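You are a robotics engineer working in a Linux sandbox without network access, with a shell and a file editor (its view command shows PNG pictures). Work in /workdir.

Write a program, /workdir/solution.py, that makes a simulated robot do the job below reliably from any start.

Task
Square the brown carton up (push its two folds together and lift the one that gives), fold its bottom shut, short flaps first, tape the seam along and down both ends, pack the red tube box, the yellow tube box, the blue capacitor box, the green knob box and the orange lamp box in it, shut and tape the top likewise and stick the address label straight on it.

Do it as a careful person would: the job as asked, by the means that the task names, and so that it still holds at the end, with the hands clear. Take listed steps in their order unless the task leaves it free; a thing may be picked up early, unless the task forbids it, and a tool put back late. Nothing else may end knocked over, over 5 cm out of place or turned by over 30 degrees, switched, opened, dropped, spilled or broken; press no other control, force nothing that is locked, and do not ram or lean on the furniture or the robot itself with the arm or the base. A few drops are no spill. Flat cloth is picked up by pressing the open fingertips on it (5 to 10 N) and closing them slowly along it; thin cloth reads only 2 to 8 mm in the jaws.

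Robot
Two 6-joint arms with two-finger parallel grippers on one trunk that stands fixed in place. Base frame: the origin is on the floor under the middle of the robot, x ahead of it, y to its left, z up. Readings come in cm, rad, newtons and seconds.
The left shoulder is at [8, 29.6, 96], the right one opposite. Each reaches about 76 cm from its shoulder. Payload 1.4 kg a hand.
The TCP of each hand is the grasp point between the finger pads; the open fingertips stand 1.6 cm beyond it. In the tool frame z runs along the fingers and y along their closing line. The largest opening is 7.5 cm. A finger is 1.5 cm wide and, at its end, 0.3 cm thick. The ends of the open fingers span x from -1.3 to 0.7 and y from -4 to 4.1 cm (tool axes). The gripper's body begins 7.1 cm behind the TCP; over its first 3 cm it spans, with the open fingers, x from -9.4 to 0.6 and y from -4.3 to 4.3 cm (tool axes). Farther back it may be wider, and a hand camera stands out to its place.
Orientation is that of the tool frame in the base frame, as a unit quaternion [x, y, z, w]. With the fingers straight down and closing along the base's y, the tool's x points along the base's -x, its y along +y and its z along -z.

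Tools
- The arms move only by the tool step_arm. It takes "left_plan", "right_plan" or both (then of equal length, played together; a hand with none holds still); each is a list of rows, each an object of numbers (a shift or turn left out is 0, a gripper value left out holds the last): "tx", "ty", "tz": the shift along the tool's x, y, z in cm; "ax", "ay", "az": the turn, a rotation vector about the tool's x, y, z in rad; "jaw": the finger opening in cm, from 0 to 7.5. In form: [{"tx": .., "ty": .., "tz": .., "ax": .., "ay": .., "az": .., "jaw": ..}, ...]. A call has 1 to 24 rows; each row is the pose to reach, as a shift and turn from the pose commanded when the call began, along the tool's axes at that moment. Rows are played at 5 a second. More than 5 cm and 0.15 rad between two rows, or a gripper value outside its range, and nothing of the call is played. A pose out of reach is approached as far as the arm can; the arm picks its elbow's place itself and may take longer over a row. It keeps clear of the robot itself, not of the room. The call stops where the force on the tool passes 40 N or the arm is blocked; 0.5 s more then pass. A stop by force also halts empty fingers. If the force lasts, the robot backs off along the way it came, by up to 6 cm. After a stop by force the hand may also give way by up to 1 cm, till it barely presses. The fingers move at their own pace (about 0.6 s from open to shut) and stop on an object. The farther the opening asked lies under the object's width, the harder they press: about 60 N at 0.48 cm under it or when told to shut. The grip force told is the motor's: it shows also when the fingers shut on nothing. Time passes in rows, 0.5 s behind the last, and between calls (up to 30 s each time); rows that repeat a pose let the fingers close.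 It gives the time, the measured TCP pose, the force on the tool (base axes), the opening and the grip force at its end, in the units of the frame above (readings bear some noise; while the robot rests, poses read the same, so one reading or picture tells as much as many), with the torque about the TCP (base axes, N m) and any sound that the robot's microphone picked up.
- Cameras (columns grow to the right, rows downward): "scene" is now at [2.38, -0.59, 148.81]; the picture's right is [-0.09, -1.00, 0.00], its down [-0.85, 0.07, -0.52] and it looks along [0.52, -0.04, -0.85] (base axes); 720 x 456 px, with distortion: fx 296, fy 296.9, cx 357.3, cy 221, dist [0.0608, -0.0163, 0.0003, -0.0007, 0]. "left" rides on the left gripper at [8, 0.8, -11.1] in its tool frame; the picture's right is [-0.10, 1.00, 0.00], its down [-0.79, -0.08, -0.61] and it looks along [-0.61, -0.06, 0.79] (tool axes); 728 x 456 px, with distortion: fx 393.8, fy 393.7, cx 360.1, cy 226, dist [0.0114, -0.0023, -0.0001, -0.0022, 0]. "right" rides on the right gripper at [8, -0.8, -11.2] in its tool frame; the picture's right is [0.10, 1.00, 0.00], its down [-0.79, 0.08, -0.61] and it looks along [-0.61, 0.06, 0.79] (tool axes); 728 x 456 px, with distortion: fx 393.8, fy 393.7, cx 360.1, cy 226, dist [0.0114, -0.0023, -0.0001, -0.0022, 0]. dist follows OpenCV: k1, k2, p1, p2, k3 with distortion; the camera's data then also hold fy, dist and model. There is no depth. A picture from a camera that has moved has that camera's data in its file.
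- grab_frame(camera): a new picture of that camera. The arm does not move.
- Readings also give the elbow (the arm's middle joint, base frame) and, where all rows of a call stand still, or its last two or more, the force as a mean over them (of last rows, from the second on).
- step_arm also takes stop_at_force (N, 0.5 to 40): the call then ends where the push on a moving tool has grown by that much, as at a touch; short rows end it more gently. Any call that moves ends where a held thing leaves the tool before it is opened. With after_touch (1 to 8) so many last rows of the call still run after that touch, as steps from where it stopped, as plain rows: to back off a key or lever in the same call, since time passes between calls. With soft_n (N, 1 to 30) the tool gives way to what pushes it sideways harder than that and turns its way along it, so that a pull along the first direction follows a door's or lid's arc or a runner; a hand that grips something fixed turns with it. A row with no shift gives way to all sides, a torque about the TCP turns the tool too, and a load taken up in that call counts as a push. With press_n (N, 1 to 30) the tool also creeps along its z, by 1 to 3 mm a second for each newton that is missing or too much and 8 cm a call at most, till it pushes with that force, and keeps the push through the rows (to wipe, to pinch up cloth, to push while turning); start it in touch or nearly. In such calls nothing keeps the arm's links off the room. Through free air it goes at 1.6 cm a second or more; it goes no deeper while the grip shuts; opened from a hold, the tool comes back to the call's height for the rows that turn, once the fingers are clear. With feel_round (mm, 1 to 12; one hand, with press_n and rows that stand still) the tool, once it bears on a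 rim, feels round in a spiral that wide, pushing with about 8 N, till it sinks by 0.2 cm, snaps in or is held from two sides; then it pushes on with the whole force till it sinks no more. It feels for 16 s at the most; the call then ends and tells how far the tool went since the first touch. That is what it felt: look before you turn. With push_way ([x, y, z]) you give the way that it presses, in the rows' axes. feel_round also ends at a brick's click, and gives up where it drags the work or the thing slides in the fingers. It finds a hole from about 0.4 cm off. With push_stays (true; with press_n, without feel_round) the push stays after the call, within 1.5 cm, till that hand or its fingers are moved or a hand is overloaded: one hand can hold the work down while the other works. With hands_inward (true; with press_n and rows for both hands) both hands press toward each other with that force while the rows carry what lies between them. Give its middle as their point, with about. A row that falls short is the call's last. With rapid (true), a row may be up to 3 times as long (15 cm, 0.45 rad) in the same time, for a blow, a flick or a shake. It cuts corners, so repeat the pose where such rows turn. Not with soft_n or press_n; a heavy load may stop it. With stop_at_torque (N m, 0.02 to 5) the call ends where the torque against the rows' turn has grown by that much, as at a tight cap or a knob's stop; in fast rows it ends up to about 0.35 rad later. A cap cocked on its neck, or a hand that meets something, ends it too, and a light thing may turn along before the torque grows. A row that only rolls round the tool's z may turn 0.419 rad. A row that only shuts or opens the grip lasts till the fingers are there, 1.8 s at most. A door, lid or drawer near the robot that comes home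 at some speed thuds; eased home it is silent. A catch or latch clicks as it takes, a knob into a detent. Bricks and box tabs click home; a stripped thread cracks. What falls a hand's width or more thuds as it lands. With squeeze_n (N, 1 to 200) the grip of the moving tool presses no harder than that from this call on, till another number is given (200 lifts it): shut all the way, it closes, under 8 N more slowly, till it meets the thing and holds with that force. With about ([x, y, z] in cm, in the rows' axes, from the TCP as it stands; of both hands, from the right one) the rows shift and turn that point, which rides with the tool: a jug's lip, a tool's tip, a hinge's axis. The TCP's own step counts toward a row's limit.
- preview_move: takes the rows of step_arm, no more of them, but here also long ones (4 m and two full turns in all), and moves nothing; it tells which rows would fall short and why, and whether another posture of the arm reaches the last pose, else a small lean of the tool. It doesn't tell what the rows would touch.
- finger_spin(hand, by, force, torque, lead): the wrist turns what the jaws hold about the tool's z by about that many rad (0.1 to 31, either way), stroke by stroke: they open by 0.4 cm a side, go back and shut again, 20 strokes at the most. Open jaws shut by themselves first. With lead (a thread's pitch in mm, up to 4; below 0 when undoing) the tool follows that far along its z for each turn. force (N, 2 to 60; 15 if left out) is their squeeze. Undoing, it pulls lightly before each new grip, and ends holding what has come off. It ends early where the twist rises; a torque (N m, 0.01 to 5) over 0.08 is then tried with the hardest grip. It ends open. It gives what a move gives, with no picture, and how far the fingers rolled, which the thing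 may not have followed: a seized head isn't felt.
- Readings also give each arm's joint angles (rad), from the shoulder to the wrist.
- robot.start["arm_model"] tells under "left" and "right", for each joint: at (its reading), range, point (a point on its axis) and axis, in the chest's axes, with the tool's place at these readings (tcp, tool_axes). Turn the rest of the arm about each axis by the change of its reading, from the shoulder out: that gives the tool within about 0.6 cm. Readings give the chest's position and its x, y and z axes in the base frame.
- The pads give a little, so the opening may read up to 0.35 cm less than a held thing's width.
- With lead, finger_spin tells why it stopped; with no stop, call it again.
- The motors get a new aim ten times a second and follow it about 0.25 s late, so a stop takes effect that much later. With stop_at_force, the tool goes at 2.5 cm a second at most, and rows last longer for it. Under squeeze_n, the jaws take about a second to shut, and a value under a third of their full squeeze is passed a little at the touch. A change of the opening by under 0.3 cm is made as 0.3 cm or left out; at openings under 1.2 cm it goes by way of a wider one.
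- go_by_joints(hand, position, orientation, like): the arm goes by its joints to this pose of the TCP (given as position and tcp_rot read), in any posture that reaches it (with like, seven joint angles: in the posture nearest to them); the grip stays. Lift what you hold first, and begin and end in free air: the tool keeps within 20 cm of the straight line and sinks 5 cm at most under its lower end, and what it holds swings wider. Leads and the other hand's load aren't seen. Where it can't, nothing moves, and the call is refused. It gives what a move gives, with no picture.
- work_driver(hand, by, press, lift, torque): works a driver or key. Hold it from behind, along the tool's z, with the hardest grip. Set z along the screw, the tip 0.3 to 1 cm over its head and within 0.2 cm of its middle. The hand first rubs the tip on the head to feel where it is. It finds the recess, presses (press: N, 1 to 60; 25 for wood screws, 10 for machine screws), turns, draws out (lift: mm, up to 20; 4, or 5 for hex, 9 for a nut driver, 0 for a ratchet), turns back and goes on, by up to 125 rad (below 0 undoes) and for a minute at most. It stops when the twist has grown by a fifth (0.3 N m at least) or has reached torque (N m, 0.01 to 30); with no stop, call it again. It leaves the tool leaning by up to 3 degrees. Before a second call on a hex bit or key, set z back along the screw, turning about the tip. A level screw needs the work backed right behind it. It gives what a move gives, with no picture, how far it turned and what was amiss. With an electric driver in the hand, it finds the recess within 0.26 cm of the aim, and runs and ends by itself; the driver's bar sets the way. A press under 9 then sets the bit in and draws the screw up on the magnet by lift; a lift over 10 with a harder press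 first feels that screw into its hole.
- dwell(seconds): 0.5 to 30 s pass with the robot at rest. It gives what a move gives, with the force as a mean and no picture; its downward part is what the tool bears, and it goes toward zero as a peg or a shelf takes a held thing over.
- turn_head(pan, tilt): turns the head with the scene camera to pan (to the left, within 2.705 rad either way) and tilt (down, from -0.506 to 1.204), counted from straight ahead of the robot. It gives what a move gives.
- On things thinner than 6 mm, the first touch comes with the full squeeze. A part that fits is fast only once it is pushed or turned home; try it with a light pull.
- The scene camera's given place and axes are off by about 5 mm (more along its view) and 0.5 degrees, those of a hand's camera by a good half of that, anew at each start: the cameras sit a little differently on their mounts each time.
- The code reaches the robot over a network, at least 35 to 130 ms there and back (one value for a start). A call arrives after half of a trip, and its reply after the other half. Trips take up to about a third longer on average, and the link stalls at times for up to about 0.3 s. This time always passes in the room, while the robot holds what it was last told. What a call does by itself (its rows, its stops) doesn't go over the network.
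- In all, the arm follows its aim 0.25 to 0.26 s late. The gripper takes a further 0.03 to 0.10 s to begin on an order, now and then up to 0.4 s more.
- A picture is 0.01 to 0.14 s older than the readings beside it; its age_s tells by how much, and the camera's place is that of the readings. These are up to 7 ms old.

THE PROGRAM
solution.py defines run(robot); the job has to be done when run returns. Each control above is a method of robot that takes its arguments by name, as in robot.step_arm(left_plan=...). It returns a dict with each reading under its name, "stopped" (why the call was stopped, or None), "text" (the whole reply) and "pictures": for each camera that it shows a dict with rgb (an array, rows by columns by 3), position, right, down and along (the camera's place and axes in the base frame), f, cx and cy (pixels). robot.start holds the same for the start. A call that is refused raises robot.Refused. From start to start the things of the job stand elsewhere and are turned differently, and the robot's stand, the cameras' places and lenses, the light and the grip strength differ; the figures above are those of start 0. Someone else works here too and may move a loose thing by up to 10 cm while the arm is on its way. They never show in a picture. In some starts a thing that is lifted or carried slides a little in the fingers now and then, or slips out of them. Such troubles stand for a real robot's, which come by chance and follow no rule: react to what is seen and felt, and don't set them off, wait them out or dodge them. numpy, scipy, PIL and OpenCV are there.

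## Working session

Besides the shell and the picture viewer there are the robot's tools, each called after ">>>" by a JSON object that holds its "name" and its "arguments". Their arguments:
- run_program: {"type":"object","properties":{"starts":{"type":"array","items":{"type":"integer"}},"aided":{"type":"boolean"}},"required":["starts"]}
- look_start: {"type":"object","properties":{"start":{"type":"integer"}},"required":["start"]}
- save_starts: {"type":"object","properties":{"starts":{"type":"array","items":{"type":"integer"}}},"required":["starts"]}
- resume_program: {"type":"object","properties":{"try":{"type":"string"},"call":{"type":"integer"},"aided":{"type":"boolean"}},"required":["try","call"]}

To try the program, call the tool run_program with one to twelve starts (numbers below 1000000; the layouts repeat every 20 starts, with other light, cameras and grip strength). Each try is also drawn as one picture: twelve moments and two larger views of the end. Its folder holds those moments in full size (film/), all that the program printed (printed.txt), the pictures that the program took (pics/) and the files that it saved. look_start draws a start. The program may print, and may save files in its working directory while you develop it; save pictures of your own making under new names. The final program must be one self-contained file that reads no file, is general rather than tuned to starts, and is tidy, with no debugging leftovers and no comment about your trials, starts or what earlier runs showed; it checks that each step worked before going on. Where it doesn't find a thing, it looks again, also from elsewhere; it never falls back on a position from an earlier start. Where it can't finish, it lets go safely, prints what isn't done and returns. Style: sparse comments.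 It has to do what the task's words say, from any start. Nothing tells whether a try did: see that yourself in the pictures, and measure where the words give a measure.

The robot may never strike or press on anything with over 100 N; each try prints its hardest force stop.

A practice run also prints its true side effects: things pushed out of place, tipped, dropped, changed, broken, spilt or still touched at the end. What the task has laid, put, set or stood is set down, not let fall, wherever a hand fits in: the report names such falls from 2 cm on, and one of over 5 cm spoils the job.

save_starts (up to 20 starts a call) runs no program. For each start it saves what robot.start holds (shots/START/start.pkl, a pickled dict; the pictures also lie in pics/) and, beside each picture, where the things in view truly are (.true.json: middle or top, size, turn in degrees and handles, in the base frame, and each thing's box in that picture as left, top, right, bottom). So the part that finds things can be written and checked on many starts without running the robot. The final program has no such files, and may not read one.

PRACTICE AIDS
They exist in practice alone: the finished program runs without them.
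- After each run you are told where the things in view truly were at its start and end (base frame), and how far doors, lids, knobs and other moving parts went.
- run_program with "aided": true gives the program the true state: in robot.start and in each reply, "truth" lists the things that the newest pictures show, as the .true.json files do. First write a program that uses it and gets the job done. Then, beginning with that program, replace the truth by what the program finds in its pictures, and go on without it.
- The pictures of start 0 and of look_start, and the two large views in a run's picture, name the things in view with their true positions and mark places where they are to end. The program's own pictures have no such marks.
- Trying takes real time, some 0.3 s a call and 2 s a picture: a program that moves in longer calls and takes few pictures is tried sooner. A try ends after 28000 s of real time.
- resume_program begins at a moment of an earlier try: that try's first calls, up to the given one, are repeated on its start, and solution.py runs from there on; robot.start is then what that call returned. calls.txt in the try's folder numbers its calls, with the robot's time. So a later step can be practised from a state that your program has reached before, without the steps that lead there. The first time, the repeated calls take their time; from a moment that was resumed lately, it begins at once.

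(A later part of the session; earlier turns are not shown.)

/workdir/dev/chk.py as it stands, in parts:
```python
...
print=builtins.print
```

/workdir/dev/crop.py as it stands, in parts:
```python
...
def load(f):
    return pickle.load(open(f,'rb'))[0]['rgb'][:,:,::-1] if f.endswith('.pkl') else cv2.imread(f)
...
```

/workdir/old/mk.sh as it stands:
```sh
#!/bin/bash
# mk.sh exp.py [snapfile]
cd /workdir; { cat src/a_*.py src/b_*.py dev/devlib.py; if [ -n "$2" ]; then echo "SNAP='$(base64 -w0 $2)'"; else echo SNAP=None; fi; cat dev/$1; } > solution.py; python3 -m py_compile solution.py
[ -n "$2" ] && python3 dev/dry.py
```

```bash
cd /workdir; cat src/d_job.py
```

```text
# ---------------------------------------------------------------- the job

LONG, SHORT, FLAP = 12.2, 8.6, 8.5
MIDDLE = {'lying': 82.7, 'inverted': 87.6, 'upright': 79.4}
FLOOR = TABLE + 0.8
BOXES = {'red': vec(10, 4, 4), 'yellow': vec(10, 4, 4), 'blue': vec(7, 4.5, 3), 'green': vec(7, 5, 3.2), 'orange': vec(6.5, 3.5, 3)}
ROLLER, GUN_WEIGHT = vec(14.15, -5.05, 0), vec(3, 0, 0)
GUN_BALLS = np.array([[4, 1, 0, 5.6], [10.5, -3.8, 0, 2.8], [14, -4.4, 0, 3]] + [[x, -1.7, 0, 1.8] for x in (-14, -11, -8)])
TAPING_GRIP = vec(-3.9, -1.7, -0.4), ry(-15) @ rz(180) @ DOWN
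TURNING_GRIP = vec(-5.5, -1.7, -0.3), ry(-20) @ DOWN


class Carton:
    """Its frame has x across and y along the seam, and stands at the height of the upper hinges."""

    def __init__(self, stance, x, y, yaw):
        self.stance, self.x, self.y, self.yaw = stance, x, y, yaw

    @property
    def middle(self):
        return vec(self.x, self.y, MIDDLE[self.stance])

    @property
    def frame(self):
        return self.middle + 5.05 * Z, rz(self.yaw)

    def at(self, point, R):
        return compose(self.frame, tip(point, R))

    def push(self, point, R, force):
        return self.at(point, R), rz(self.yaw) @ force

    def toward(self, other, share):
        x, y, yaw = vec(self.x, self.y, self.yaw) * (1 - share) + vec(other.x, other.y, other.yaw) * share
        return Carton(self.stance, x, y, yaw)


class Job:
    def __init__(self, body, sight):
        self.body, self.sight = body, sight
        self.left, self.right = self.arms = body.arms
        self.carton = None
        self.flaps_up = False
        self.bench = vec(42, 0)
        self.unpacked = list(BOXES)

    def rate(self, arm, way, without=()):
        """How well a list of poses is within reach and clear of the room: 1.2 at best, bad below 0."""
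        solved = [arm.solve(*pose) for pose in way]
        reach = np.degrees(min(room for _, room in solved)) / 8
        return reach - 100 if reach < 0.3 else min(1.2, reach, *map(self.body.gauge(arm, without), [q for q, _ in solved]))

    def best(self, arm, ways, without=()):
        return int(np.argmax([self.rate(arm, way, without) - 0.01 * k for k, way in enumerate(ways)]))

    def rest(self, *arms):
        for arm in arms or self.arms:
            self.body.travel(arm, HOME)

    def look(self):
        self.place(self.sight.carton(self.carton))
        return self.carton

    def place(self, carton):
        """Notes where the carton is, also as an obstacle."""
        self.carton, W = carton, rz(carton.yaw)
        if carton.stance == 'lying':
            self.body.room['carton'] = carton.middle, W, vec(13.6, LONG + 1, SHORT)
        else:
            top = carton.frame[0][2] + (FLAP if self.flaps_up else 0.2)
            self.body.room['carton'] = vec(carton.x, carton.y, TABLE), W, vec(SHORT, LONG, top - TABLE)

    # ---- moving the carton

    def slide(self, goal):
        """Takes the carton between both open hands and slides it."""
        body, start = self.body, self.carton
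        depth = -3.5 if start.stance == 'inverted' else -2.5
        grips = {}
        for arm in self.arms:
            options = [ry(pitch) @ rx(arm.sign * lean) @ rz(roll) @ DOWN
                       for roll in (-90, 90) for lean in (45, 35) for pitch in (0, -8)]
            point = vec(0, -arm.sign * (LONG + 3), depth)
            grips[arm] = options[self.best(arm, [[c.at(point, R) for c in (start, goal)] for R in options], ['carton'])]

        def hands(carton, gap, force=0, up=0):
            return {arm: carton.push(vec(0, -arm.sign * (LONG + 0.2 + gap), depth + up), R, arm.sign * force * Y)
                    for arm, R in grips.items()}
        for arm, (pose, _) in hands(start, 4, up=4).items():
            body.travel(arm, pose, jaw=6)
        n = 3 + int(np.linalg.norm(goal.middle - start.middle) + abs(goal.yaw - start.yaw) / 3)
        body.track([hands(start, g, up=max(0, 2 * g - 4)) for g in steps(4, 0, 8)] + [hands(start, 0, f) for f in steps(0, 8, 4)]
                   + [hands(start.toward(goal, s), 0, 8) for s in steps(0, 1, n)]
                   + [hands(goal, 0, f) for f in steps(8, 0, 4)] + [hands(goal, g, up=g) for g in steps(0, 4, 5)])
        self.place(goal)

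    def spin(self, by, aim):
        """One clockwise stroke with a fingertip at each of two opposite corners."""
        body, start = self.body, self.carton
        normal = wrap(start.yaw + 67, 90) - 67
        wall, half = (SHORT, LONG) if abs(wrap(normal - start.yaw, 180)) < 45 else (LONG, SHORT)
        by = min(by, normal + 117)
        drift = vec(*aim, 0) - vec(start.x, start.y, 0)
        drift *= min(1, by / 25 / max(np.linalg.norm(drift), 0.1))
        goal = Carton(start.stance, start.x + drift[0], start.y + drift[1], start.yaw - by)

        def pose(arm, R, share, gap=0, up=0):
            frame = start.toward(goal, share).frame[0], rz(normal - by * share)
            return compose(frame, tip(vec(arm.sign * (wall + 0.7 + gap), -arm.sign * (half - 3.2), up - 2.5), R))
        options = {self.right: [rz(a) @ ry(-b) @ rz(c) @ DOWN for a, b, c in ((105, 45, 0), (105, 40, -30), (90, 30, -30))],
                   self.left: [rz(a) @ ry(-b) @ rz(c) @ DOWN for a, b, c in ((45, 45, 0), (60, 40, 0), (30, 50, -30), (45, 40, 30))]}
        grips = {arm: Rs[self.best(arm, [[pose(arm, R, s, 1) for s in (0, 0.25, 0.5, 0.75, 1)] for R in Rs], ['carton'])]
                 for arm, Rs in options.items()}

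        def hands(*args):
            return {arm: (pose(arm, R, *args), None) for arm, R in grips.items()}
        for arm, (P, _) in hands(0, 2.5, 5).items():
            body.travel(arm, P, jaw=0)
        body.track([hands(0, 2.5, z) for z in steps(5, 0, 4)] + [hands(0, g) for g in steps(2.5, 0, 4)]
                   + [hands(s) for s in steps(0, 1, 2 + int(by / 3.5))]
                   + [hands(1, g) for g in steps(0, 2, 3)] + [hands(1, 2, z) for z in steps(0, 5, 4)])
        self.place(goal)

    def turn_round(self, yaw):
        """Half a turn on the table, ending near this yaw."""
        left = 180 + wrap(self.carton.yaw - yaw, 180)
        for _ in range(7):
            before = self.carton.yaw
            self.spin(left, self.bench)
            left -= wrap(before - self.look().yaw + 0 - 45, 180) + 45
            if left < 7:
                self.carton.yaw = wrap(self.carton.yaw, 180)
                return
        raise Failed('the carton does not turn')

    def tumble(self, goal, pitch, grip):
        """Lifts the carton between both hands at grip (ahead of, above its middle) and rolls it by pitch."""
        body, start = self.body, self.carton
        ends = (start.middle + rz(start.yaw) @ vec(grip[0], 0, grip[1]),
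                goal.middle + rz(goal.yaw) @ ry(pitch) @ vec(grip[0], 0, grip[1]))
        high = max(ends[0][2], ends[1][2]) + (4.5 if 'inverted' in (start.stance, goal.stance) else 4)

        def hands(share, gap=0, force=0, z=None, weight=0):
            W, point = rz(start.yaw + (goal.yaw - start.yaw) * share), ends[0] + (ends[1] - ends[0]) * share
            point[2] = (point[2] if z is None else z) + max(0, 2 * gap - 3)
            return {arm: (tip(point - arm.sign * (LONG + 0.2 + gap) * W[:, 1],
                              W @ ry(middle + pitch * (share - 0.5)) @ rx(arm.sign * (78 - 2 * gap)) @ rz(-arm.sign * 90) @ DOWN),
                          arm.sign * force * W[:, 1] + weight * Z) for arm in self.arms}

        def carried(s):
            return hands(np.clip((s - 0.12) / 0.76, 0, 1), 0, 10, weight=1.3,
                         z=np.interp(s, [0, 0.28, 0.72, 1], [ends[0][2], high, high, ends[1][2] + 1]))
        reach = {}
        for middle in range(-42, -13, 4):
            reach[middle] = sum(min(arm.solve(*pose)[1] - 0.15, 0) for s in np.linspace(0, 1, 9) for arm, (pose, _) in carried(s).items())
        middle = max(reach, key=lambda m: reach[m] - 1e-4 * abs(m + 30))
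        for arm, (pose, _) in hands(0, 3.5).items():
            body.travel(arm, pose, jaw=4)
        body.track([hands(0, g) for g in steps(3.5, 0, 10)] + [hands(0, 0, f) for f in steps(0, 10, 6)])
        floor = ends[1][2] - 0.3
        body.track([carried(s) for s in steps(0, 1, 38)] + [hands(1, 0, 10, floor + u, u) for u in steps(1.3, 0, 5)])
        body.track([hands(1, 0, f, floor) for f in steps(10, 0, 5)] + [hands(1, g) for g in steps(0, 3.5, 7)])
        self.place(goal)

    def stand_upright(self):
        x = self.bench[0]
        self.tumble(Carton('lying', x, 0, 0), -90, (0, -1.3))
        self.rest()
        self.look()
        self.tumble(Carton('upright', x - 1, 0, 0), -90, (2.6, 2.5))
        self.flaps_up = True
        self.rest()
        self.look()

    # ---- boxes

    def find(self, name, arm=None):
        pose = self.sight.thing(name, arm)
        self.body.room[name] = *pose, BOXES[name] / 2
        return pose

    def pick(self, arm, name, tilts):
        """Takes a box by its sides with the fingers leaning along it; gives the lean and the grip."""
        body, size = self.body, BOXES[name]
        box, opening = self.find(name), min(size[1] + 2.2, 7.5)
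        body.jaws({arm: opening})
        options = [(tilt, flip, along) for tilt in tilts for along in (0, -size[0] / 5, size[0] / 5) for flip in (0, 180)]

        def grip(tilt, flip, along):
            return rz(flip) @ vec(along, 0, 2.4 - size[2] / 2), rz(flip) @ ry(-tilt) @ DOWN
        for _ in range(4):
            choice = options[self.best(arm, [[raised(compose(box, grip(*o)), z) for z in (0, 4, 9)] for o in options], [name, 'table'])]
            body.travel(arm, raised(compose(box, grip(*choice)), 9))
            before, box = box, self.find(name, arm)
            if np.linalg.norm(box[0] - before[0]) < 2:
                break
        box = box[0], box[1] @ rz(0 if box[1][:, 0] @ before[1][:, 0] > 0 else 180)
        pose = compose(box, grip(*choice))
        body.move(arm, raised(pose, 3), speed=1.5)
        body.settle(arm)
        body.move(arm, pose, speed=0.8)
        body.jaws({arm: 0}, squeeze_n=14)
        del body.room[name]
        held = grip(choice[0], 0, choice[2])
        P, R = inverse(held)
        arm.held = np.array([[*(P + R[:, 0] * x), 3] for x in np.linspace(-1, 1, 3) * (size[0] / 2 - 1.5)])
        body.shift(arm, 7 * Z, speed=1.2)
        return choice[0], held

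    def release(self, arm, by):
        self.body.jaws({arm: min(arm.width + by, 7.5)})
        arm.held = arm.held[:0]

    def free_spot(self, arm, name, grip, zones):
        """A place for a box outside the zones, with room for the fingers beside it and beside its neighbours."""
        half, room = BOXES[name] / 2, self.body.room
        near, left, right = self.table
        others = zones + [(P, R, h + vec(1, 3, 0) * (k in BOXES)) for k, (P, R, h) in room.items() if k not in ('table', 'platform')]
        spots = []
        for x in np.arange(max(near, 22) + 3, 64, 2):
            for y in np.arange(right + 3, -10, 2) if arm is self.right else np.arange(left - 3, 10, -2):
                for yaw in (0, 90, 45, 135):
                    P, R, _ = spot = block(x, y, yaw, *half[:2], 2 * half[2])
                    if x - np.abs(R[0]) @ half > near and right < y - np.abs(R[1]) @ half and y + np.abs(R[1]) @ half < left:
                        gap = min(apart(spot, other) for other in others)
                        if gap > 0:
                            spots.append((min(gap, 1.5) + 0.02 * abs(y) - 0.03 * abs(x - 40), P, R))
        poses = [(P, R @ rz(flip)) for _, P, R in sorted(spots, key=lambda s: -s[0]) for flip in (0, 180)]
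        for least in (0.9, 0.4):
            for pose in poses:
                if self.rate(arm, [raised(compose(pose, grip), z) for z in (0, 9)], ['table']) > least:
                    return pose
        raise Failed(f'no place to put the {name} box aside')

    def make_room(self, zones):
        """Puts aside the boxes that stand in the zones."""
        body = self.body
        for name in sorted(self.unpacked, key=lambda n: -abs(body.room[n][0][1])):
            if min(apart(body.room[name], zone) for zone in zones) < 0:
                arm = self.right if name == 'orange' else self.left
                _, grip = self.pick(arm, name, (25, 15, 0))
                pose = self.free_spot(arm, name, grip, zones)
                body.travel(arm, raised(compose(pose, grip), 7))
                body.move(arm, raised(compose(pose, grip), 2), speed=1.2)
                body.settle(arm)
                body.move(arm, compose(pose, grip), speed=0.5)
                self.release(arm, 2)
                body.shift(arm, 8 * Z)
                body.room[name] = *pose, BOXES[name] / 2

    def work_zones(self):
        x = self.bench[0]
        return [block(x, 0, 0, 17.5, 17.5), block(x + 2, 0, 0, 9.5, 34)]

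    def pack(self, name, x, level):
        body, arm = self.body, self.right if name == 'orange' else self.left
        tilt, grip = self.pick(arm, name, (25, 15))
        c = self.carton
        R = rz(c.yaw + arm.sign * 90) @ grip[1]
        P = vec(c.x, c.y, FLOOR + level + BOXES[name][2] / 2 + grip[0][2]) + rz(c.yaw) @ vec(x, arm.sign * (1 + 0.165 * tilt), 0)
        above, inside = (vec(P[0], P[1], 100), ry(-20) @ R), (vec(P[0], P[1], 90), R)
        body.travel(arm, above)
        body.move(arm, inside, speed=1.2)
        body.settle(arm)
        body.move(arm, (P + 2 * Z, R), speed=1.2)
        body.move(arm, (P, R), speed=0.5)
        self.release(arm, 1)
        body.move(arm, inside, above, speed=1.5)

    # ---- flaps

    def bend_short_flaps(self, left, right):
        """Creases both short flaps inward to these angles, far enough that they stay low."""
        body, c = self.body, self.carton

        def hand(arm, a, out):
            s, k = np.sin(np.radians(a)), np.cos(np.radians(a))
            return c.at(vec(0, -arm.sign * (LONG - 0.1 - 6.5 * s + (0.4 + out) * k), 6.5 * k + (0.4 + out) * s - 0.35),
                        ry(-5) @ rx(arm.sign * np.interp(a, [0, 90], [60, 35])) @ rz(arm.sign * 90) @ DOWN)

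        def hands(a, out=0):
            return {arm: (hand(arm, min(a, most), out), None) for arm, most in zip(self.arms, (left, right))}
        for arm, (pose, _) in hands(0, 4).items():
            body.travel(arm, pose, jaw=0)
        body.track([hands(a) for a in steps(-25, max(left, right), 25)])
        body.wait(12)
        body.track([hands(a) for a in steps(max(left, right), 65, 8)] + [hands(65, out) for out in steps(0, 7, 4)])

    def ramp(self, side, angle, up=0, y=5.8, force=0):
        """The left hand's belly on the edge of the near (+1) or far (-1) long flap, which it folds by bearing down."""
        arm = self.left
        R = (arm.hand(85, np.interp(angle, [10, 50, 90], [42, 58, 72]), -90) if side > 0
             else arm.hand(90, 70, np.interp(angle, [20, 60], [62, 72])))
        edge = R @ vec(-7.8, -2.1 * np.sign(R[2, 1]), -7.1)
        a = np.radians(angle)
        slope = min(np.arctan2(edge[2], side * edge[0]), np.pi / 2 - a)
        point = vec(side * (FLAP * np.sin(a) - SHORT - 3.2 * np.cos(slope)), y, FLAP * np.cos(a) + 0.2 + up - 3.2 * np.sin(slope))
        way = vec(side * np.sin(slope) * np.interp(angle, [20, 50], [1, 0.3]), 0, -np.cos(slope))
        return self.carton.push(point, R, force * 4.4 / np.sin(slope + max(a, 0.175)) * way)

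    def fold(self, side, first, last):
        self.body.track([{self.left: self.ramp(side, a, force=min(1, 0.3 + a / 14))}
                         for a in np.linspace(first, last, int((last - first) / 4) + 1)])

    def shut(self):
        """Folds the long flaps over the short ones and leaves the left hand on the seam."""
        body, c, left, right = self.body, self.carton, self.left, self.right
        R = ry(-5) @ rx(42) @ rz(-90) @ DOWN
        body.travel(left, self.ramp(-1, 0, 4, y=16)[0], jaw=0)
        body.travel(right, c.at(vec(-2.5, -6, 10), R), jaw=0)
        body.move(right, c.at(vec(-3, 6.5, 7), R))
        body.track([{right: c.push(vec(-3, 6.5, z), R, -np.interp(z, [-0.8, 3], [3.5, 0]) * Z)} for z in steps(7, -0.8, 10)])
        body.move(left, self.ramp(-1, 0, 3)[0], self.ramp(-1, 0, 0.3)[0], speed=1.2)
        self.fold(-1, 0, 52)
        body.move(right, c.at(vec(-3.5, 6.5, 2.5), R), c.at(vec(-3.5, -15, 4), ry(-8) @ R))
        self.fold(-1, 52, 90)
        R = right.hand(70, 50)
        body.move(right, c.at(vec(3, -6, 4), R))
        body.track([{right: c.push(vec(3, -6, z), R, -np.interp(z, [0.4, 2], [10, 0]) * Z)} for z in steps(4, 0.4, 7)])
        body.move(left, self.ramp(-1, 90, 3)[0], self.ramp(-1, 90, 5, y=16)[0])
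        body.travel(left, self.ramp(1, 0, 3, y=16)[0])
        body.move(left, self.ramp(1, 0, 3)[0], self.ramp(1, 0, 0.3)[0], speed=1.2)
        self.fold(1, 0, 90)
        self.hold()
        body.shift(right, vec(0, -5, 6), speed=1.2)
        self.flaps_up = False
        self.place(c)

    def hold(self):
        self.body.press({self.left: -13 * Z}, at=vec(-3.5, 0, -1.5))

    def let_go(self):
        self.body.press({self.left: 0 * Z}, 3, at=vec(-3.5, 0, -1.5))
        self.body.shift(self.left, rz(self.carton.yaw) @ vec(0, 3, 4))

    # ---- tape

    def take_gun(self, grip):
        body, arm = self.body, self.right
        gun = self.sight.thing('gun')
        body.travel(arm, raised(compose(gun, grip), 9), jaw=5.5)
        gun = self.sight.thing('gun', arm)
        pose = compose(gun, grip)
        body.move(arm, raised(pose, 4), speed=1.2)
        body.settle(arm)
        body.move(arm, pose, speed=1)
        body.jaws({arm: 0}, squeeze_n=200)
        self.hold_gun(grip)
        body.shift(arm, 8 * Z, speed=1.2)
        self.hold_gun(self.sight.gun_grip(grip))
        return gun

    def hold_gun(self, grip):
        P, R = inverse(grip)
        self.grip = grip
        self.right.weight = 4 * Z, P + R @ GUN_WEIGHT
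        self.right.held = np.c_[P + GUN_BALLS[:, :3] @ R.T, GUN_BALLS[:, 3]]

    def lay_gun(self, gun):
        body, arm = self.body, self.right
        body.travel(arm, raised(compose(gun, self.grip), 8))
        self.hold_gun(self.sight.gun_grip(self.grip))
        pose = compose(gun, self.grip)
        body.move(arm, raised(pose, 1.5), speed=1.2)
        body.settle(arm)
        body.move(arm, pose, speed=0.5)
        arm.weight, arm.held = None, arm.held[:0]
        body.move(arm, pose)
        body.jaws({arm: 5.5})
        body.shift(arm, 8 * Z)

    def gun_at(self, y, z, tilt, ahead=0, up=0):
        """The right hand's pose and force with the roller at (y, z) in the seam's plane."""
        R = rx(-tilt) @ np.column_stack([-Z, -Y, -X])
        gun = compose(self.carton.frame, (vec(0, y, z + 0.2) - R @ ROLLER, R))
        return compose(gun, self.grip), rz(self.carton.yaw) @ vec(0, ahead, up)

    def roll(self, start, *legs):
        points = [start]
        for point, rows in legs:
            points += steps(points[-1], point, rows)
        self.body.heard = ''
        self.body.track([{self.right: self.gun_at(*p)} for p in points[1:]], at=compose(inverse(self.grip), (ROLLER, DOWN))[0])
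        return 'rip' in self.body.heard

    def strip(self):
        """Tape from halfway up the right end, over the edge and past the middle of the seam."""
        body, wall = self.body, -LONG - 1.2
        body.travel(self.right, self.gun_at(wall - 5, -4, 0)[0])
        self.hold_gun(self.sight.gun_grip(self.grip))
        body.move(self.right, self.gun_at(wall - 1.5, -5.5, 5)[0], speed=1)
        body.settle(self.right)
        on_end = self.roll((wall - 1.5, -5.5, 5, 0, 0), ((wall, -5.5, 5, 0, 0), 4), ((wall, -5.5, 5, 7.5, 0), 6),
                           ((wall, -5, 5, 7, 1), 2), ((wall, -1.2, 5, 6.5, 1), 7))
        self.roll((wall, -1.2, 5, 6.5, 1), ((wall, -0.8, 5, 1, 0), 4), ((wall, 1.7, 5, 0, 0), 5), ((wall + 2.2, 1.7, 10, 0, 0), 4))
        on_top = self.roll((wall + 2.2, 1.7, 10, 0, 0), ((wall + 2.4, 1.2, 12, 0.5, -8.5), 5), ((wall + 4, 1.2, 15, 1.3, -8.5), 3),
                           ((1, 1.2, 15, 1.3, -8.5), 14))
        self.let_go()
        self.body.travel(self.left, HOME)
        self.roll((1, 1.2, 15, 1.3, -8.5), ((4, 1.2, 15, 1.3, -8.5), 5), ((4, 1.2, 15, 0, 0), 4), ((4, 4, 10, 0, 0), 3), ((-10, 12, 0, 0, 0), 8))
        return on_end and on_top
```

```bash
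cd /workdir; cat dev/devlib.py dev/mk.sh dev/lg.sh
```

```text
# ---- dev helpers
import pickle, builtins, base64, traceback
np.set_printoptions(precision=2, suppress=True, linewidth=170)
_log = open('log.txt', 'w')
def log(*a):
    builtins.print(*a, file=_log, flush=True)
class Spy:
    def __init__(s, robot, n=0):
        s.r, s.n, s.start, s.Refused = robot, n, robot.start, robot.Refused
        s.truth = {}; s.seen = {}; s.last = robot.start; s.eat(robot.start)
    def eat(s, r):
        t = r.get('truth')
        if t:
            t = t['things'] if isinstance(t, dict) else t
            s.seen = {x['name']: x for x in t}; s.truth.update(s.seen)
    def __getattr__(s, k):
        if k.startswith('__'): raise AttributeError(k)
        def f(**kw):
            r = getattr(s.r, k)(**kw); s.n += 1; s.eat(r); s.last = r
            if r.get('stopped'): log('#%d STOP' % s.n, k, r['stopped'], '|', r['text'][:600].replace('\n', ' '))
            h = [l for l in r.get('text', '').split('\n') if 'heard' in l]
            if h: log('#%d' % s.n, *h)
            return r
        return f
def show(b, *arms, tag=''):
    for a in arms:
        P, R = a.pose(); P1, R1 = a.target
        log('#%d' % b.robot.n, tag, a.side[0].upper(), 'tip', a.tip.round(1), 'err', (a.tip - P1 - TIP * R1[:, 2]).round(1), np.degrees(rotvec(R @ R1.T)).round(0), 'f', a.force.round(0), 'w %.2f' % a.width)
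_np = [0]
def pic(b, cam, name=None):
    r = b.robot.grab_frame(camera=cam); p = r['pictures'][cam]; _np[0] += 1
    pickle.dump((p, r.get('truth'), {a.side: (a.q, (a.offset, a.bias), a.width) for a in b.arms}), open((name or 'p%03d_%s' % (b.robot.n, cam)) + '.pkl', 'wb'))
    return p
def angles(b, tag=''):
    t = b.robot.seen; c = t.get('brown carton')
    log('  ', tag, 'CARTON', c and (c['centre'], c['yaw'], c['tilt']), ' '.join('%s=%.0f' % (''.join(w[0] for w in n.split()[2:]), x['now']) for n, x in sorted(t.items()) if 'now' in x))
def cstate(b, tag='', name=None, cam='scene'):
    pic(b, cam, name); angles(b, tag)
OFF10 = {'left': np.radians([0.3, 0, -0.4, -2.4, 2.0, -0.7]), 'right': np.radians([0.25, 0, -0.2, 2.0, 0.7, 5.8])}
BIAS10 = {'left': vec(-1.3, -0.42, -0.1), 'right': vec(0.7, -0.32, -0.25)}
NAMES = {'gun': 'red tape gun', 'label': 'address label', 'red': 'red tube box', 'yellow': 'yellow tube box', 'blue': 'blue capacitor box', 'green': 'green knob box', 'orange': 'orange lamp box'}
class TruthSight:
    def __init__(s, body): s.body = body
    def carton(s, g):
        b = s.body; pic(b, 'scene'); t = b.robot.seen; c = t.get('brown carton'); i = t.get('brown carton inside')
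        angles(b)
        if not c: log('carton not seen'); return g
        if not i:
            n = rz(c['yaw'] + 90) @ X; p = np.array(c['centre']); i = {'top': p + 8.6 * n * np.sign(n @ (g.middle - p))}
        yaw = g.yaw + wrap(c['yaw'] + 90 - g.yaw, 180); p = np.array(i['top']) if i else None
        if g.stance == 'lying':
            w = [t[k]['centre'] for k in ('brown carton left wall', 'brown carton right wall') if k in t]; a = t.get('brown carton left wall', t.get('brown carton back wall'))
            yaw = g.yaw + wrap(np.degrees(np.arctan2(a['axis'][1], a['axis'][0])) - g.yaw, 180); p = np.array(c['centre'])
        log('   look', g.stance, p.round(1), yaw, 'expected', np.round([g.x, g.y, g.yaw], 1))
        return Carton(g.stance, p[0], p[1], yaw)
    def thing(s, name, arm=None):
        b = s.body; pic(b, arm.side if arm else 'scene'); t = b.robot.truth[NAMES[name]]
        log('   ', name, t['centre'], t['yaw'], t['tilt'], NAMES[name] in b.robot.seen)
        return np.array(t['centre']), rz(t['yaw'] + (0 if name == 'gun' else 90))
    def gun_grip(s, grip):
        b = s.body; pic(b, 'right'); g = b.robot.seen['red tape gun']; P, Q = b.right.pose()
        c, h = Q.T @ (g['centre'] - P), Q.T @ (np.array(g['handles'][0]) - P)
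        x = unit((c - h) * [1, 0, 1]); y = grip[1].T[:, 1]; new = inverse((c, np.column_stack([x, y, np.cross(x, y)])))
        log('    grip', new[0], np.degrees(np.arctan2(x[2], abs(x[0]))).round(1), 'w', b.right.width); return new
def snap(job, name):
    b = job.body; spy = b.robot; b.robot = None
    def plain(o): return {k: v for k, v in o.__dict__.items() if not isinstance(v, (Arm, Body, TruthSight)) and k not in ('arms', 'sight', 'body')}
    j = plain(job); j['carton'] = job.carton and job.carton.__dict__
    pickle.dump((spy.n, spy.truth, [plain(o) for o in (b, *b.arms, job.sight)], j), open('snap_%s.pkl' % name, 'wb')); b.robot = spy
    log('SNAP', name, 'call', spy.n)
def begin(robot, sight=None):
    b = Body.__new__(Body); b.robot = Spy(robot)
    if robot.start: Body.__init__(b, b.robot)
    else: b.left, b.right = b.arms = Arm('left'), Arm('right')
    job = Job(b, (sight or TruthSight)(b))
    if SNAP:
        d = pickle.loads(base64.b64decode(SNAP)); spy = b.robot; spy.n = d[0]
        if len(d) == 3:
            for a in b.arms: a.__dict__.update(d[1][a.side])
            spy.truth = {**d[2]['truth'], **spy.truth}; job.extra = d[2]
        else:
            spy.truth = {**d[1], **spy.truth}
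            for o, st in zip((b, *b.arms, job.sight), d[2]): o.__dict__.update(st)
            b.robot = spy; job.__dict__.update(d[3]); c = d[3]['carton']
            job.carton = c and Carton(c['stance'], c['x'], c['y'], c['yaw'])
            if c: job.carton.__dict__.update(c)
    return job, b, b.left, b.right
def room10(b):
    b.room.update(feeder=block(72, 21, 0, 8, 5, 8), roll=block(80, 40, 0, 7, 7, 26))
    b.room.update(card=(vec(83, -18, 87), ry(31), vec(1, 21, 15)), wall=(vec(50, 59, 100), np.eye(3), vec(80, 10, 60)))
#!/bin/bash
# mk.sh exp.py [snapfile]
cd /workdir; { cat src/[a-d]_*.py dev/devlib.py; if [ -n "$2" ]; then echo "SNAP='$(base64 -w0 $2)'"; else echo SNAP=None; fi; cat dev/$1; } > solution.py; python3 -m py_compile solution.py
[ -n "$2" ] && python3 dev/dry.py
#!/bin/bash
cd /workdir; cat $(ls -d runs/* | tail -1)/log.txt | sed -e 's/ [br]w=[^ ]*//g' -e "s/'box': \[[^]]*\]//" -e "s/'size': \[[^]]*\], //" -e "s/'name': //" -e "s/'foot_top_z': \[[^]]*\], //" | cut -c1-200
```

```bash
cd /workdir; cat dev/e42.py; cat dev/dry.py; cat dev/env.py dev/vis.py dev/crop.py dev/mont.py; ls runs/056_start10 runs/056_start10/pics | head -40; python3 - <<'E'
import json
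t=json.load(open('shots/10/pics/000_scene.true.json'))
t=t['things'] if isinstance(t,dict) else t
for x in t: print({k:v for k,v in x.items() if k!='box'})
E
```

```text
def view(job, arm, at, z, name, d=12):
    b = job.body; z = unit(z)
    ways = [[(at - d * z, axes(z, x=rz(a) @ X + k * Z))] for k in (5, 0, -5) for a in range(0, 360, 30)]
    P, R = ways[job.best(arm, ways)][0]
    b.travel(arm, (P, R), jaw=7); b.settle(arm); pic(b, arm.side, name)
def run(robot):
    job, b, L, R = begin(robot); c = job.carton
    view(job, R, c.at(vec(0, -12.2, -4), DOWN)[0], rz(c.yaw) @ vec(0.2, 1, -0.6), 'end'); job.rest(R)
    at = vec(66, 20.8, 81.5)
    view(job, L, at, vec(1, -0.1, -1.2), 'f1', 11)
    view(job, L, at, vec(1, -0.1, -0.3), 'f2', 11)
    view(job, L, at + vec(3, 0, -2), vec(0.8, -0.6, -0.4), 'f3', 13)
    job.rest(L)
    view(job, R, at + vec(3, 0, -2), vec(0.5, 1, -0.3), 'f4', 14)
    job.rest(R); snap(job, 'x')
import os,sys,traceback,pickle,time
os.chdir('/workdir/tmp')
g={'__name__':'x'}; exec(compile(open('/workdir/solution.py').read(),'/workdir/solution.py','exec'),g)
np=g['np']
class Mock:
    Refused=RuntimeError; start=pickle.load(open('/workdir/shots/10/start.pkl','rb'))
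    def __getattr__(s,k): return lambda **kw:{'pictures':{kw.get('camera'):None},'stopped':None}
worst={}; near={}; rows=[0]
def where():
    st=[x for x in traceback.extract_stack() if x.filename.endswith('solution.py') and x.name not in ('drive','track','glide','move','shift','travel','joints','<listcomp>','<dictcomp>','press','jaws','fold','roll')]
    return '%s:%d %s'%(st[-1].name,st[-1].lineno,st[-1].line[:50])
def drive(s,aims,jaws=None,**o):
    n=max(map(len,aims.values())); rows[0]+=n
    for a,w in (jaws or {}).items(): a.width=max(w,2.2 if len(a.held) else 0)
    for a,qs in aims.items():
        room=s.room; f=where()
        for name in [k for k in room if k!='carton' and not (k in g['BOXES'] and f[:4]=='pick')]+['arm']:
            s.room={name:room[name]} if name!='arm' else {'far':(np.ones(3)*999,np.eye(3),np.ones(3))}
            o=s.left if a is s.right else s.right; 
            if name!='arm': o.balls=lambda q:(np.full((1,3),999.),np.ones(1))
            c=s.gauge(a); o.__dict__.pop('balls',None)
            if name=='arm' and len(aims)>1: d=c(a.goal)
            else: d=min(c(q) for q in ([a.goal] if a.load is not None and np.any(a.load[0]) and name!='table' else qs[::2]+[a.goal]))
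            if d<(1.5 if name!='table' else -3 if len(a.held) else 0.3) and d<near.get((f,a.side,name),9): near[f,a.side,name]=d
        s.room=room
    for a in aims: a.q=a.goal.copy(); a.aim=aims[a][-1]
g['Body'].drive=drive; g['Body'].wait=g['Body'].settle=lambda *a,**k:None
def joints(s,P,R):
    q,room=s.solve(P,R)
    if room<0.12:
        k=(s.side,where()); j=np.argmin(np.minimum(q-g['LIMITS'][:,0],g['LIMITS'][:,1]-q))+1
        if k not in worst or room<worst[k][0]: worst[k]=(room,j,P.round())
    return q
g['Arm'].joints=joints
for k in ('pic','cstate','angles','snap','show'): g[k]=lambda *a,**k:None
T=g['TruthSight']; T.carton=lambda s,c:c; T.gun_grip=lambda s,grip:grip
def thing(s,name,arm=None):
    t=s.body.robot.truth.get(g['NAMES'][name]); 
    if name=='gun': return getattr(s,'gun',(np.array([50,-43,76.9]),g['rz'](65)))
    if name in s.body.room: return s.body.room[name][:2]
    return np.array(t['centre']),g['rz'](t['yaw']+90)
T.thing=thing
t0=time.time()
try: g['run'](Mock())
except Exception: print(''.join(traceback.format_exc().splitlines(True)[-8:]))
for k,v in worst.items(): print('IK',*k,'%.0f q%d'%(np.degrees(v[0]),v[1]),v[2])
for k,v in near.items(): print('NEAR %.1f'%v,*k[::-1])
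print('rows',rows[0],'%.0f s'%(time.time()-t0))
import glob,pickle,sys
for f in sorted(glob.glob('/workdir/src/[ab]_*.py')): exec(open(f).read())
np.set_printoptions(precision=2, suppress=True, linewidth=170)
L,R=Arm('left'),Arm('right')
def lastrun(): return sorted(glob.glob('/workdir/runs/*'))[-1]
def ld(n,d=None): return pickle.load(open(f'{d or lastrun()}/{n}.pkl','rb'))
def things(tr): return {t['name']:t for t in (tr['things'] if isinstance(tr,dict) else tr)}
def truecam(d,side):
    p,tr,arms=d
    if side=='scene': return np.array(p['position']),np.column_stack([p['right'],p['down'],p['along']])
    A=L if side=='left' else R
    q,off,w=arms[side]; A.offset,A.bias=off if len(off)==2 else (OFF10[side],BIAS10[side])
    P,Q=A.pose(q); P0,Q0=A.chain(q)[:2]
    C=np.column_stack([p['right'],p['down'],p['along']]); c=np.array(p['position'])
    return P+Q@Q0.T@(c-P0), Q@Q0.T@C
def projd(d,side,pts):
    c,C=truecam(d,side); p=d[0]
    K=np.array([[p['f'],0,p['cx']],[0,p['fy'],p['cy']],[0,0,1]])
    return cv2.projectPoints((np.atleast_2d(pts)-c)@C,np.zeros(3),np.zeros(3),K,np.array(p['dist'],float))[0][:,0]
def poly(im,d,side,pts,col=(0,255,0),closed=True):
    pts=np.array(pts,float); 
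    if closed: pts=np.vstack([pts,pts[:1]])
    pts=np.vstack([np.linspace(a,b,8) for a,b in zip(pts,pts[1:])])
    c,C=truecam(d,side); v=(pts-c)@C; ok=(v[:,2]>1)&(np.abs(v[:,0]/v[:,2])<1.6)&(np.abs(v[:,1]/v[:,2])<1.2)
    if ok.sum()>1: cv2.polylines(im,[np.int32(projd(d,side,pts[ok])*16)],False,col,1,cv2.LINE_AA,4)
def bgr(d): return np.ascontiguousarray(d[0]['rgb'][:,:,::-1])
OFF10 = {'left': np.radians([0.3, 0, -0.4, -2.4, 2.0, -0.7]), 'right': np.radians([0.25, 0, -0.2, 2.0, 0.7, 5.8])}
BIAS10 = {'left': vec(-1.3, -0.42, -0.1), 'right': vec(0.7, -0.32, -0.25)}
exec(open('/workdir/dev/chk.py').read())
import cv2, glob
def proj(p,P):
    P=np.atleast_2d(P)-p['position']
    c=np.stack([P@p['right'],P@p['down'],P@p['along']],1)
    K=np.array([[p['f'],0,p['cx']],[0,p['fy'],p['cy']],[0,0,1]])
    return cv2.projectPoints(c,np.zeros(3),np.zeros(3),K,np.array(p['dist'],float))[0][:,0]
def ray(p,u,v):
    K=np.array([[p['f'],0,p['cx']],[0,p['fy'],p['cy']],[0,0,1]])
    x,y=cv2.undistortPoints(np.array([[[u,v]]],float),K,p['dist'])[0,0]
    return p['right']*x+p['down']*y+p['along']
def hit(p,u,v,z):
    d=ray(p,u,v); return p['position']+d*(z-p['position'][2])/d[2]
def ortho(p,O,A,B,ra,rb,s=20,grid=True,gain=1.0):
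    a=np.arange(ra[0],ra[1],1/s); b=np.arange(rb[1],rb[0],-1/s)
    G=np.array(O)+a[None,:,None]*np.array(A)+b[:,None,None]*np.array(B)
    uv=proj(p,G.reshape(-1,3)).reshape(len(b),len(a),2).astype(np.float32)
    im=cv2.remap(np.ascontiguousarray(p['rgb'][:,:,::-1]),uv[...,0],uv[...,1],cv2.INTER_CUBIC)
    im=(255*(im/255.)**(1/gain)).astype(np.uint8)
    if grid:
        for x in range(int(np.ceil(ra[0]/2)*2),int(ra[1]),2):
            for y in range(int(np.ceil(rb[0]/2)*2),int(rb[1]),2):
                cv2.circle(im,(int((x-ra[0])*s),int((rb[1]-y)*s)),3 if x%10==0 and y%10==0 else 1,(0,0,255) if x==0 and y==0 else (255,255,0),-1)
    return im
def lastrun(): return sorted(glob.glob('/workdir/runs/*'))[-1]
def ld(n,d=None): return pickle.load(open(f'{d or lastrun()}/{n}.pkl','rb'))
import sys, cv2, numpy as np, pickle
def load(f):
    return pickle.load(open(f,'rb'))[0]['rgb'][:,:,::-1] if f.endswith('.pkl') else cv2.imread(f)
cols=int(sys.argv[1]); sc=float(sys.argv[2]); x0,y0,x1,y1=map(int,sys.argv[3].split(',')); ims=[]
for f in sys.argv[4:]:
    im=load(f)[y0:y1,x0:x1]
    if sc<0: im=im[::-1,::-1]
    im=cv2.resize(im,None,fx=abs(sc),fy=abs(sc),interpolation=cv2.INTER_CUBIC if abs(sc)>1 else cv2.INTER_AREA)
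    im=(255*(im/255.)**0.75).astype(np.uint8)
    cv2.putText(im,f.split('/')[-1][:-4],(5,18),0,0.6,(0,255,255),2); ims.append(im)
while len(ims)%cols: ims.append(np.zeros_like(ims[0]))
cv2.imwrite('/workdir/tmp/m.png',np.vstack([np.hstack(ims[i:i+cols]) for i in range(0,len(ims),cols)]))
import sys, cv2, numpy as np, pickle
def load(f):
    if f.endswith('.pkl'):
        return pickle.load(open(f,'rb'))[0]['rgb'][:,:,::-1]
    return cv2.imread(f)
out, cols, sc = sys.argv[1], int(sys.argv[2]), float(sys.argv[3])
ims=[]
for f in sys.argv[4:]:
    im=load(f); im=cv2.resize(im,(int(728*sc),int(456*sc)),interpolation=cv2.INTER_AREA if sc<1 else cv2.INTER_CUBIC)
    cv2.putText(im,f.split('/')[-1][:-4],(5,18),0,0.6,(0,255,255),2)
    ims.append(im)
while len(ims)%cols: ims.append(np.zeros_like(ims[0]))
cv2.imwrite(out,np.vstack([np.hstack(ims[i:i+cols]) for i in range(0,len(ims),cols)]))
runs/056_start10:
calls.txt
end.pkl
f1.pkl
f2.pkl
f3.pkl
f4.pkl
film
film.png
log.txt
pics
printed.txt
snap_x.pkl
solution.py

runs/056_start10/pics:
635_scene.json
635_scene.png
641_right.json
641_right.png
649_left.json
649_left.png
653_left.json
653_left.png
657_left.json
657_left.png
665_right.json
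665_right.png
{'name': 'brown carton', 'centre': [49.0, -0.7, 74.2], 'size': [24.0, 10.1, 0.4], 'yaw': -90.0, 'tilt': 0, 'foot_top_z': [74.0, 74.3]}
{'name': 'red tube box', 'centre': [36.5, 17.1, 76.0], 'size': [4.0, 10.0, 4.0], 'yaw': -71.0, 'tilt': 0, 'foot_top_z': [74.0, 78.0]}
{'name': 'brown carton inside', 'top': [44.5, -0.7, 82.8], 'size': [22.8, 15.8], 'yaw': -90.0}
{'name': 'yellow tube box', 'centre': [49.8, 18.7, 76.0], 'size': [4.0, 10.0, 4.0], 'yaw': -156.0, 'tilt': 0, 'foot_top_z': [74.0, 78.0]}
{'name': 'blue capacitor box', 'centre': [56.7, 34.2, 75.5], 'size': [4.5, 7.0, 3.0], 'yaw': 75.0, 'tilt': 0, 'foot_top_z': [74.0, 77.0]}
{'name': 'green knob box', 'centre': [59.4, 24.4, 75.6], 'size': [5.0, 7.0, 3.2], 'yaw': -100.0, 'tilt': 0, 'foot_top_z': [74.0, 77.2]}
{'name': 'orange lamp box', 'centre': [38.5, -36.7, 75.5], 'size': [3.5, 6.5, 3.0], 'yaw': -170.0, 'tilt': 0, 'foot_top_z': [74.0, 77.0]}
{'name': 'address label', 'centre': [68.5, 20.8, 81.5], 'size': [7.6, 11.4, 0.0], 'yaw': -90.0, 'tilt': 0, 'foot_top_z': [81.4, 81.6]}
{'name': 'brown carton back bottom flap', 'centre': [39.6, -17.7, 75.2], 'handles': [[36.1, -21.6, 75.2]], 'moves': 'turns', 'axis': [0.0, -1.0, 0.0], 'pivot': [43.9, -17.7, 75.2], 'now': 0.0, 'shut_open': [90.0, 0.0]}
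{'name': 'brown carton front bottom flap', 'centre': [39.6, -0.7, 74.2], 'handles': [[36.1, 3.2, 74.2]], 'moves': 'turns', 'axis': [0.0, 1.0, 0.0], 'pivot': [43.9, -0.7, 74.2], 'now': 0.0, 'shut_open': [90.0, 0.0]}
{'name': 'brown carton left bottom flap', 'centre': [40.0, 2.8, 74.9], 'handles': [[36.5, 0.1, 75.0]], 'moves': 'turns', 'axis': [0.0, -1.0, 0.03], 'pivot': [44.3, 2.8, 74.9], 'now': 0.0, 'shut_open': [90.0, 0.0]}
{'name': 'brown carton back wall', 'centre': [49.0, -17.7, 75.2], 'moves': 'turns', 'axis': [-1.0, 0.0, 0.0], 'pivot': [49.0, -29.7, 75.0], 'now': 178.0, 'shut_open': [90.0, 0.0]}
{'name': 'brown carton left wall', 'centre': [49.0, 2.8, 74.9], 'moves': 'turns', 'axis': [-1.0, 0.0, 0.0], 'pivot': [49.0, -5.7, 75.0], 'now': 2.0, 'shut_open': [90.0, 0.0]}
{'name': 'brown carton back top flap', 'centre': [58.4, -17.7, 75.2], 'handles': [[61.9, -17.7, 75.2]], 'moves': 'turns', 'axis': [0.0, 1.0, 0.0], 'pivot': [54.1, -17.7, 75.2], 'now': 0.0, 'shut_open': [90.0, 0.0]}
{'name': 'brown carton left top flap', 'centre': [58.0, 2.8, 74.9], 'handles': [[61.5, 2.8, 74.9]], 'moves': 'turns', 'axis': [0.0, 1.0, -0.03], 'pivot': [53.7, 2.8, 74.9], 'now': 0.0, 'shut_open': [90.0, 0.0]}
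{'name': 'brown carton front top flap', 'centre': [58.4, -0.7, 74.2], 'handles': [[61.9, -0.7, 74.2]], 'moves': 'turns', 'axis': [0.0, -1.0, 0.0], 'pivot': [54.1, -0.7, 74.2], 'now': 0.0, 'shut_open': [90.0, 0.0]}
```

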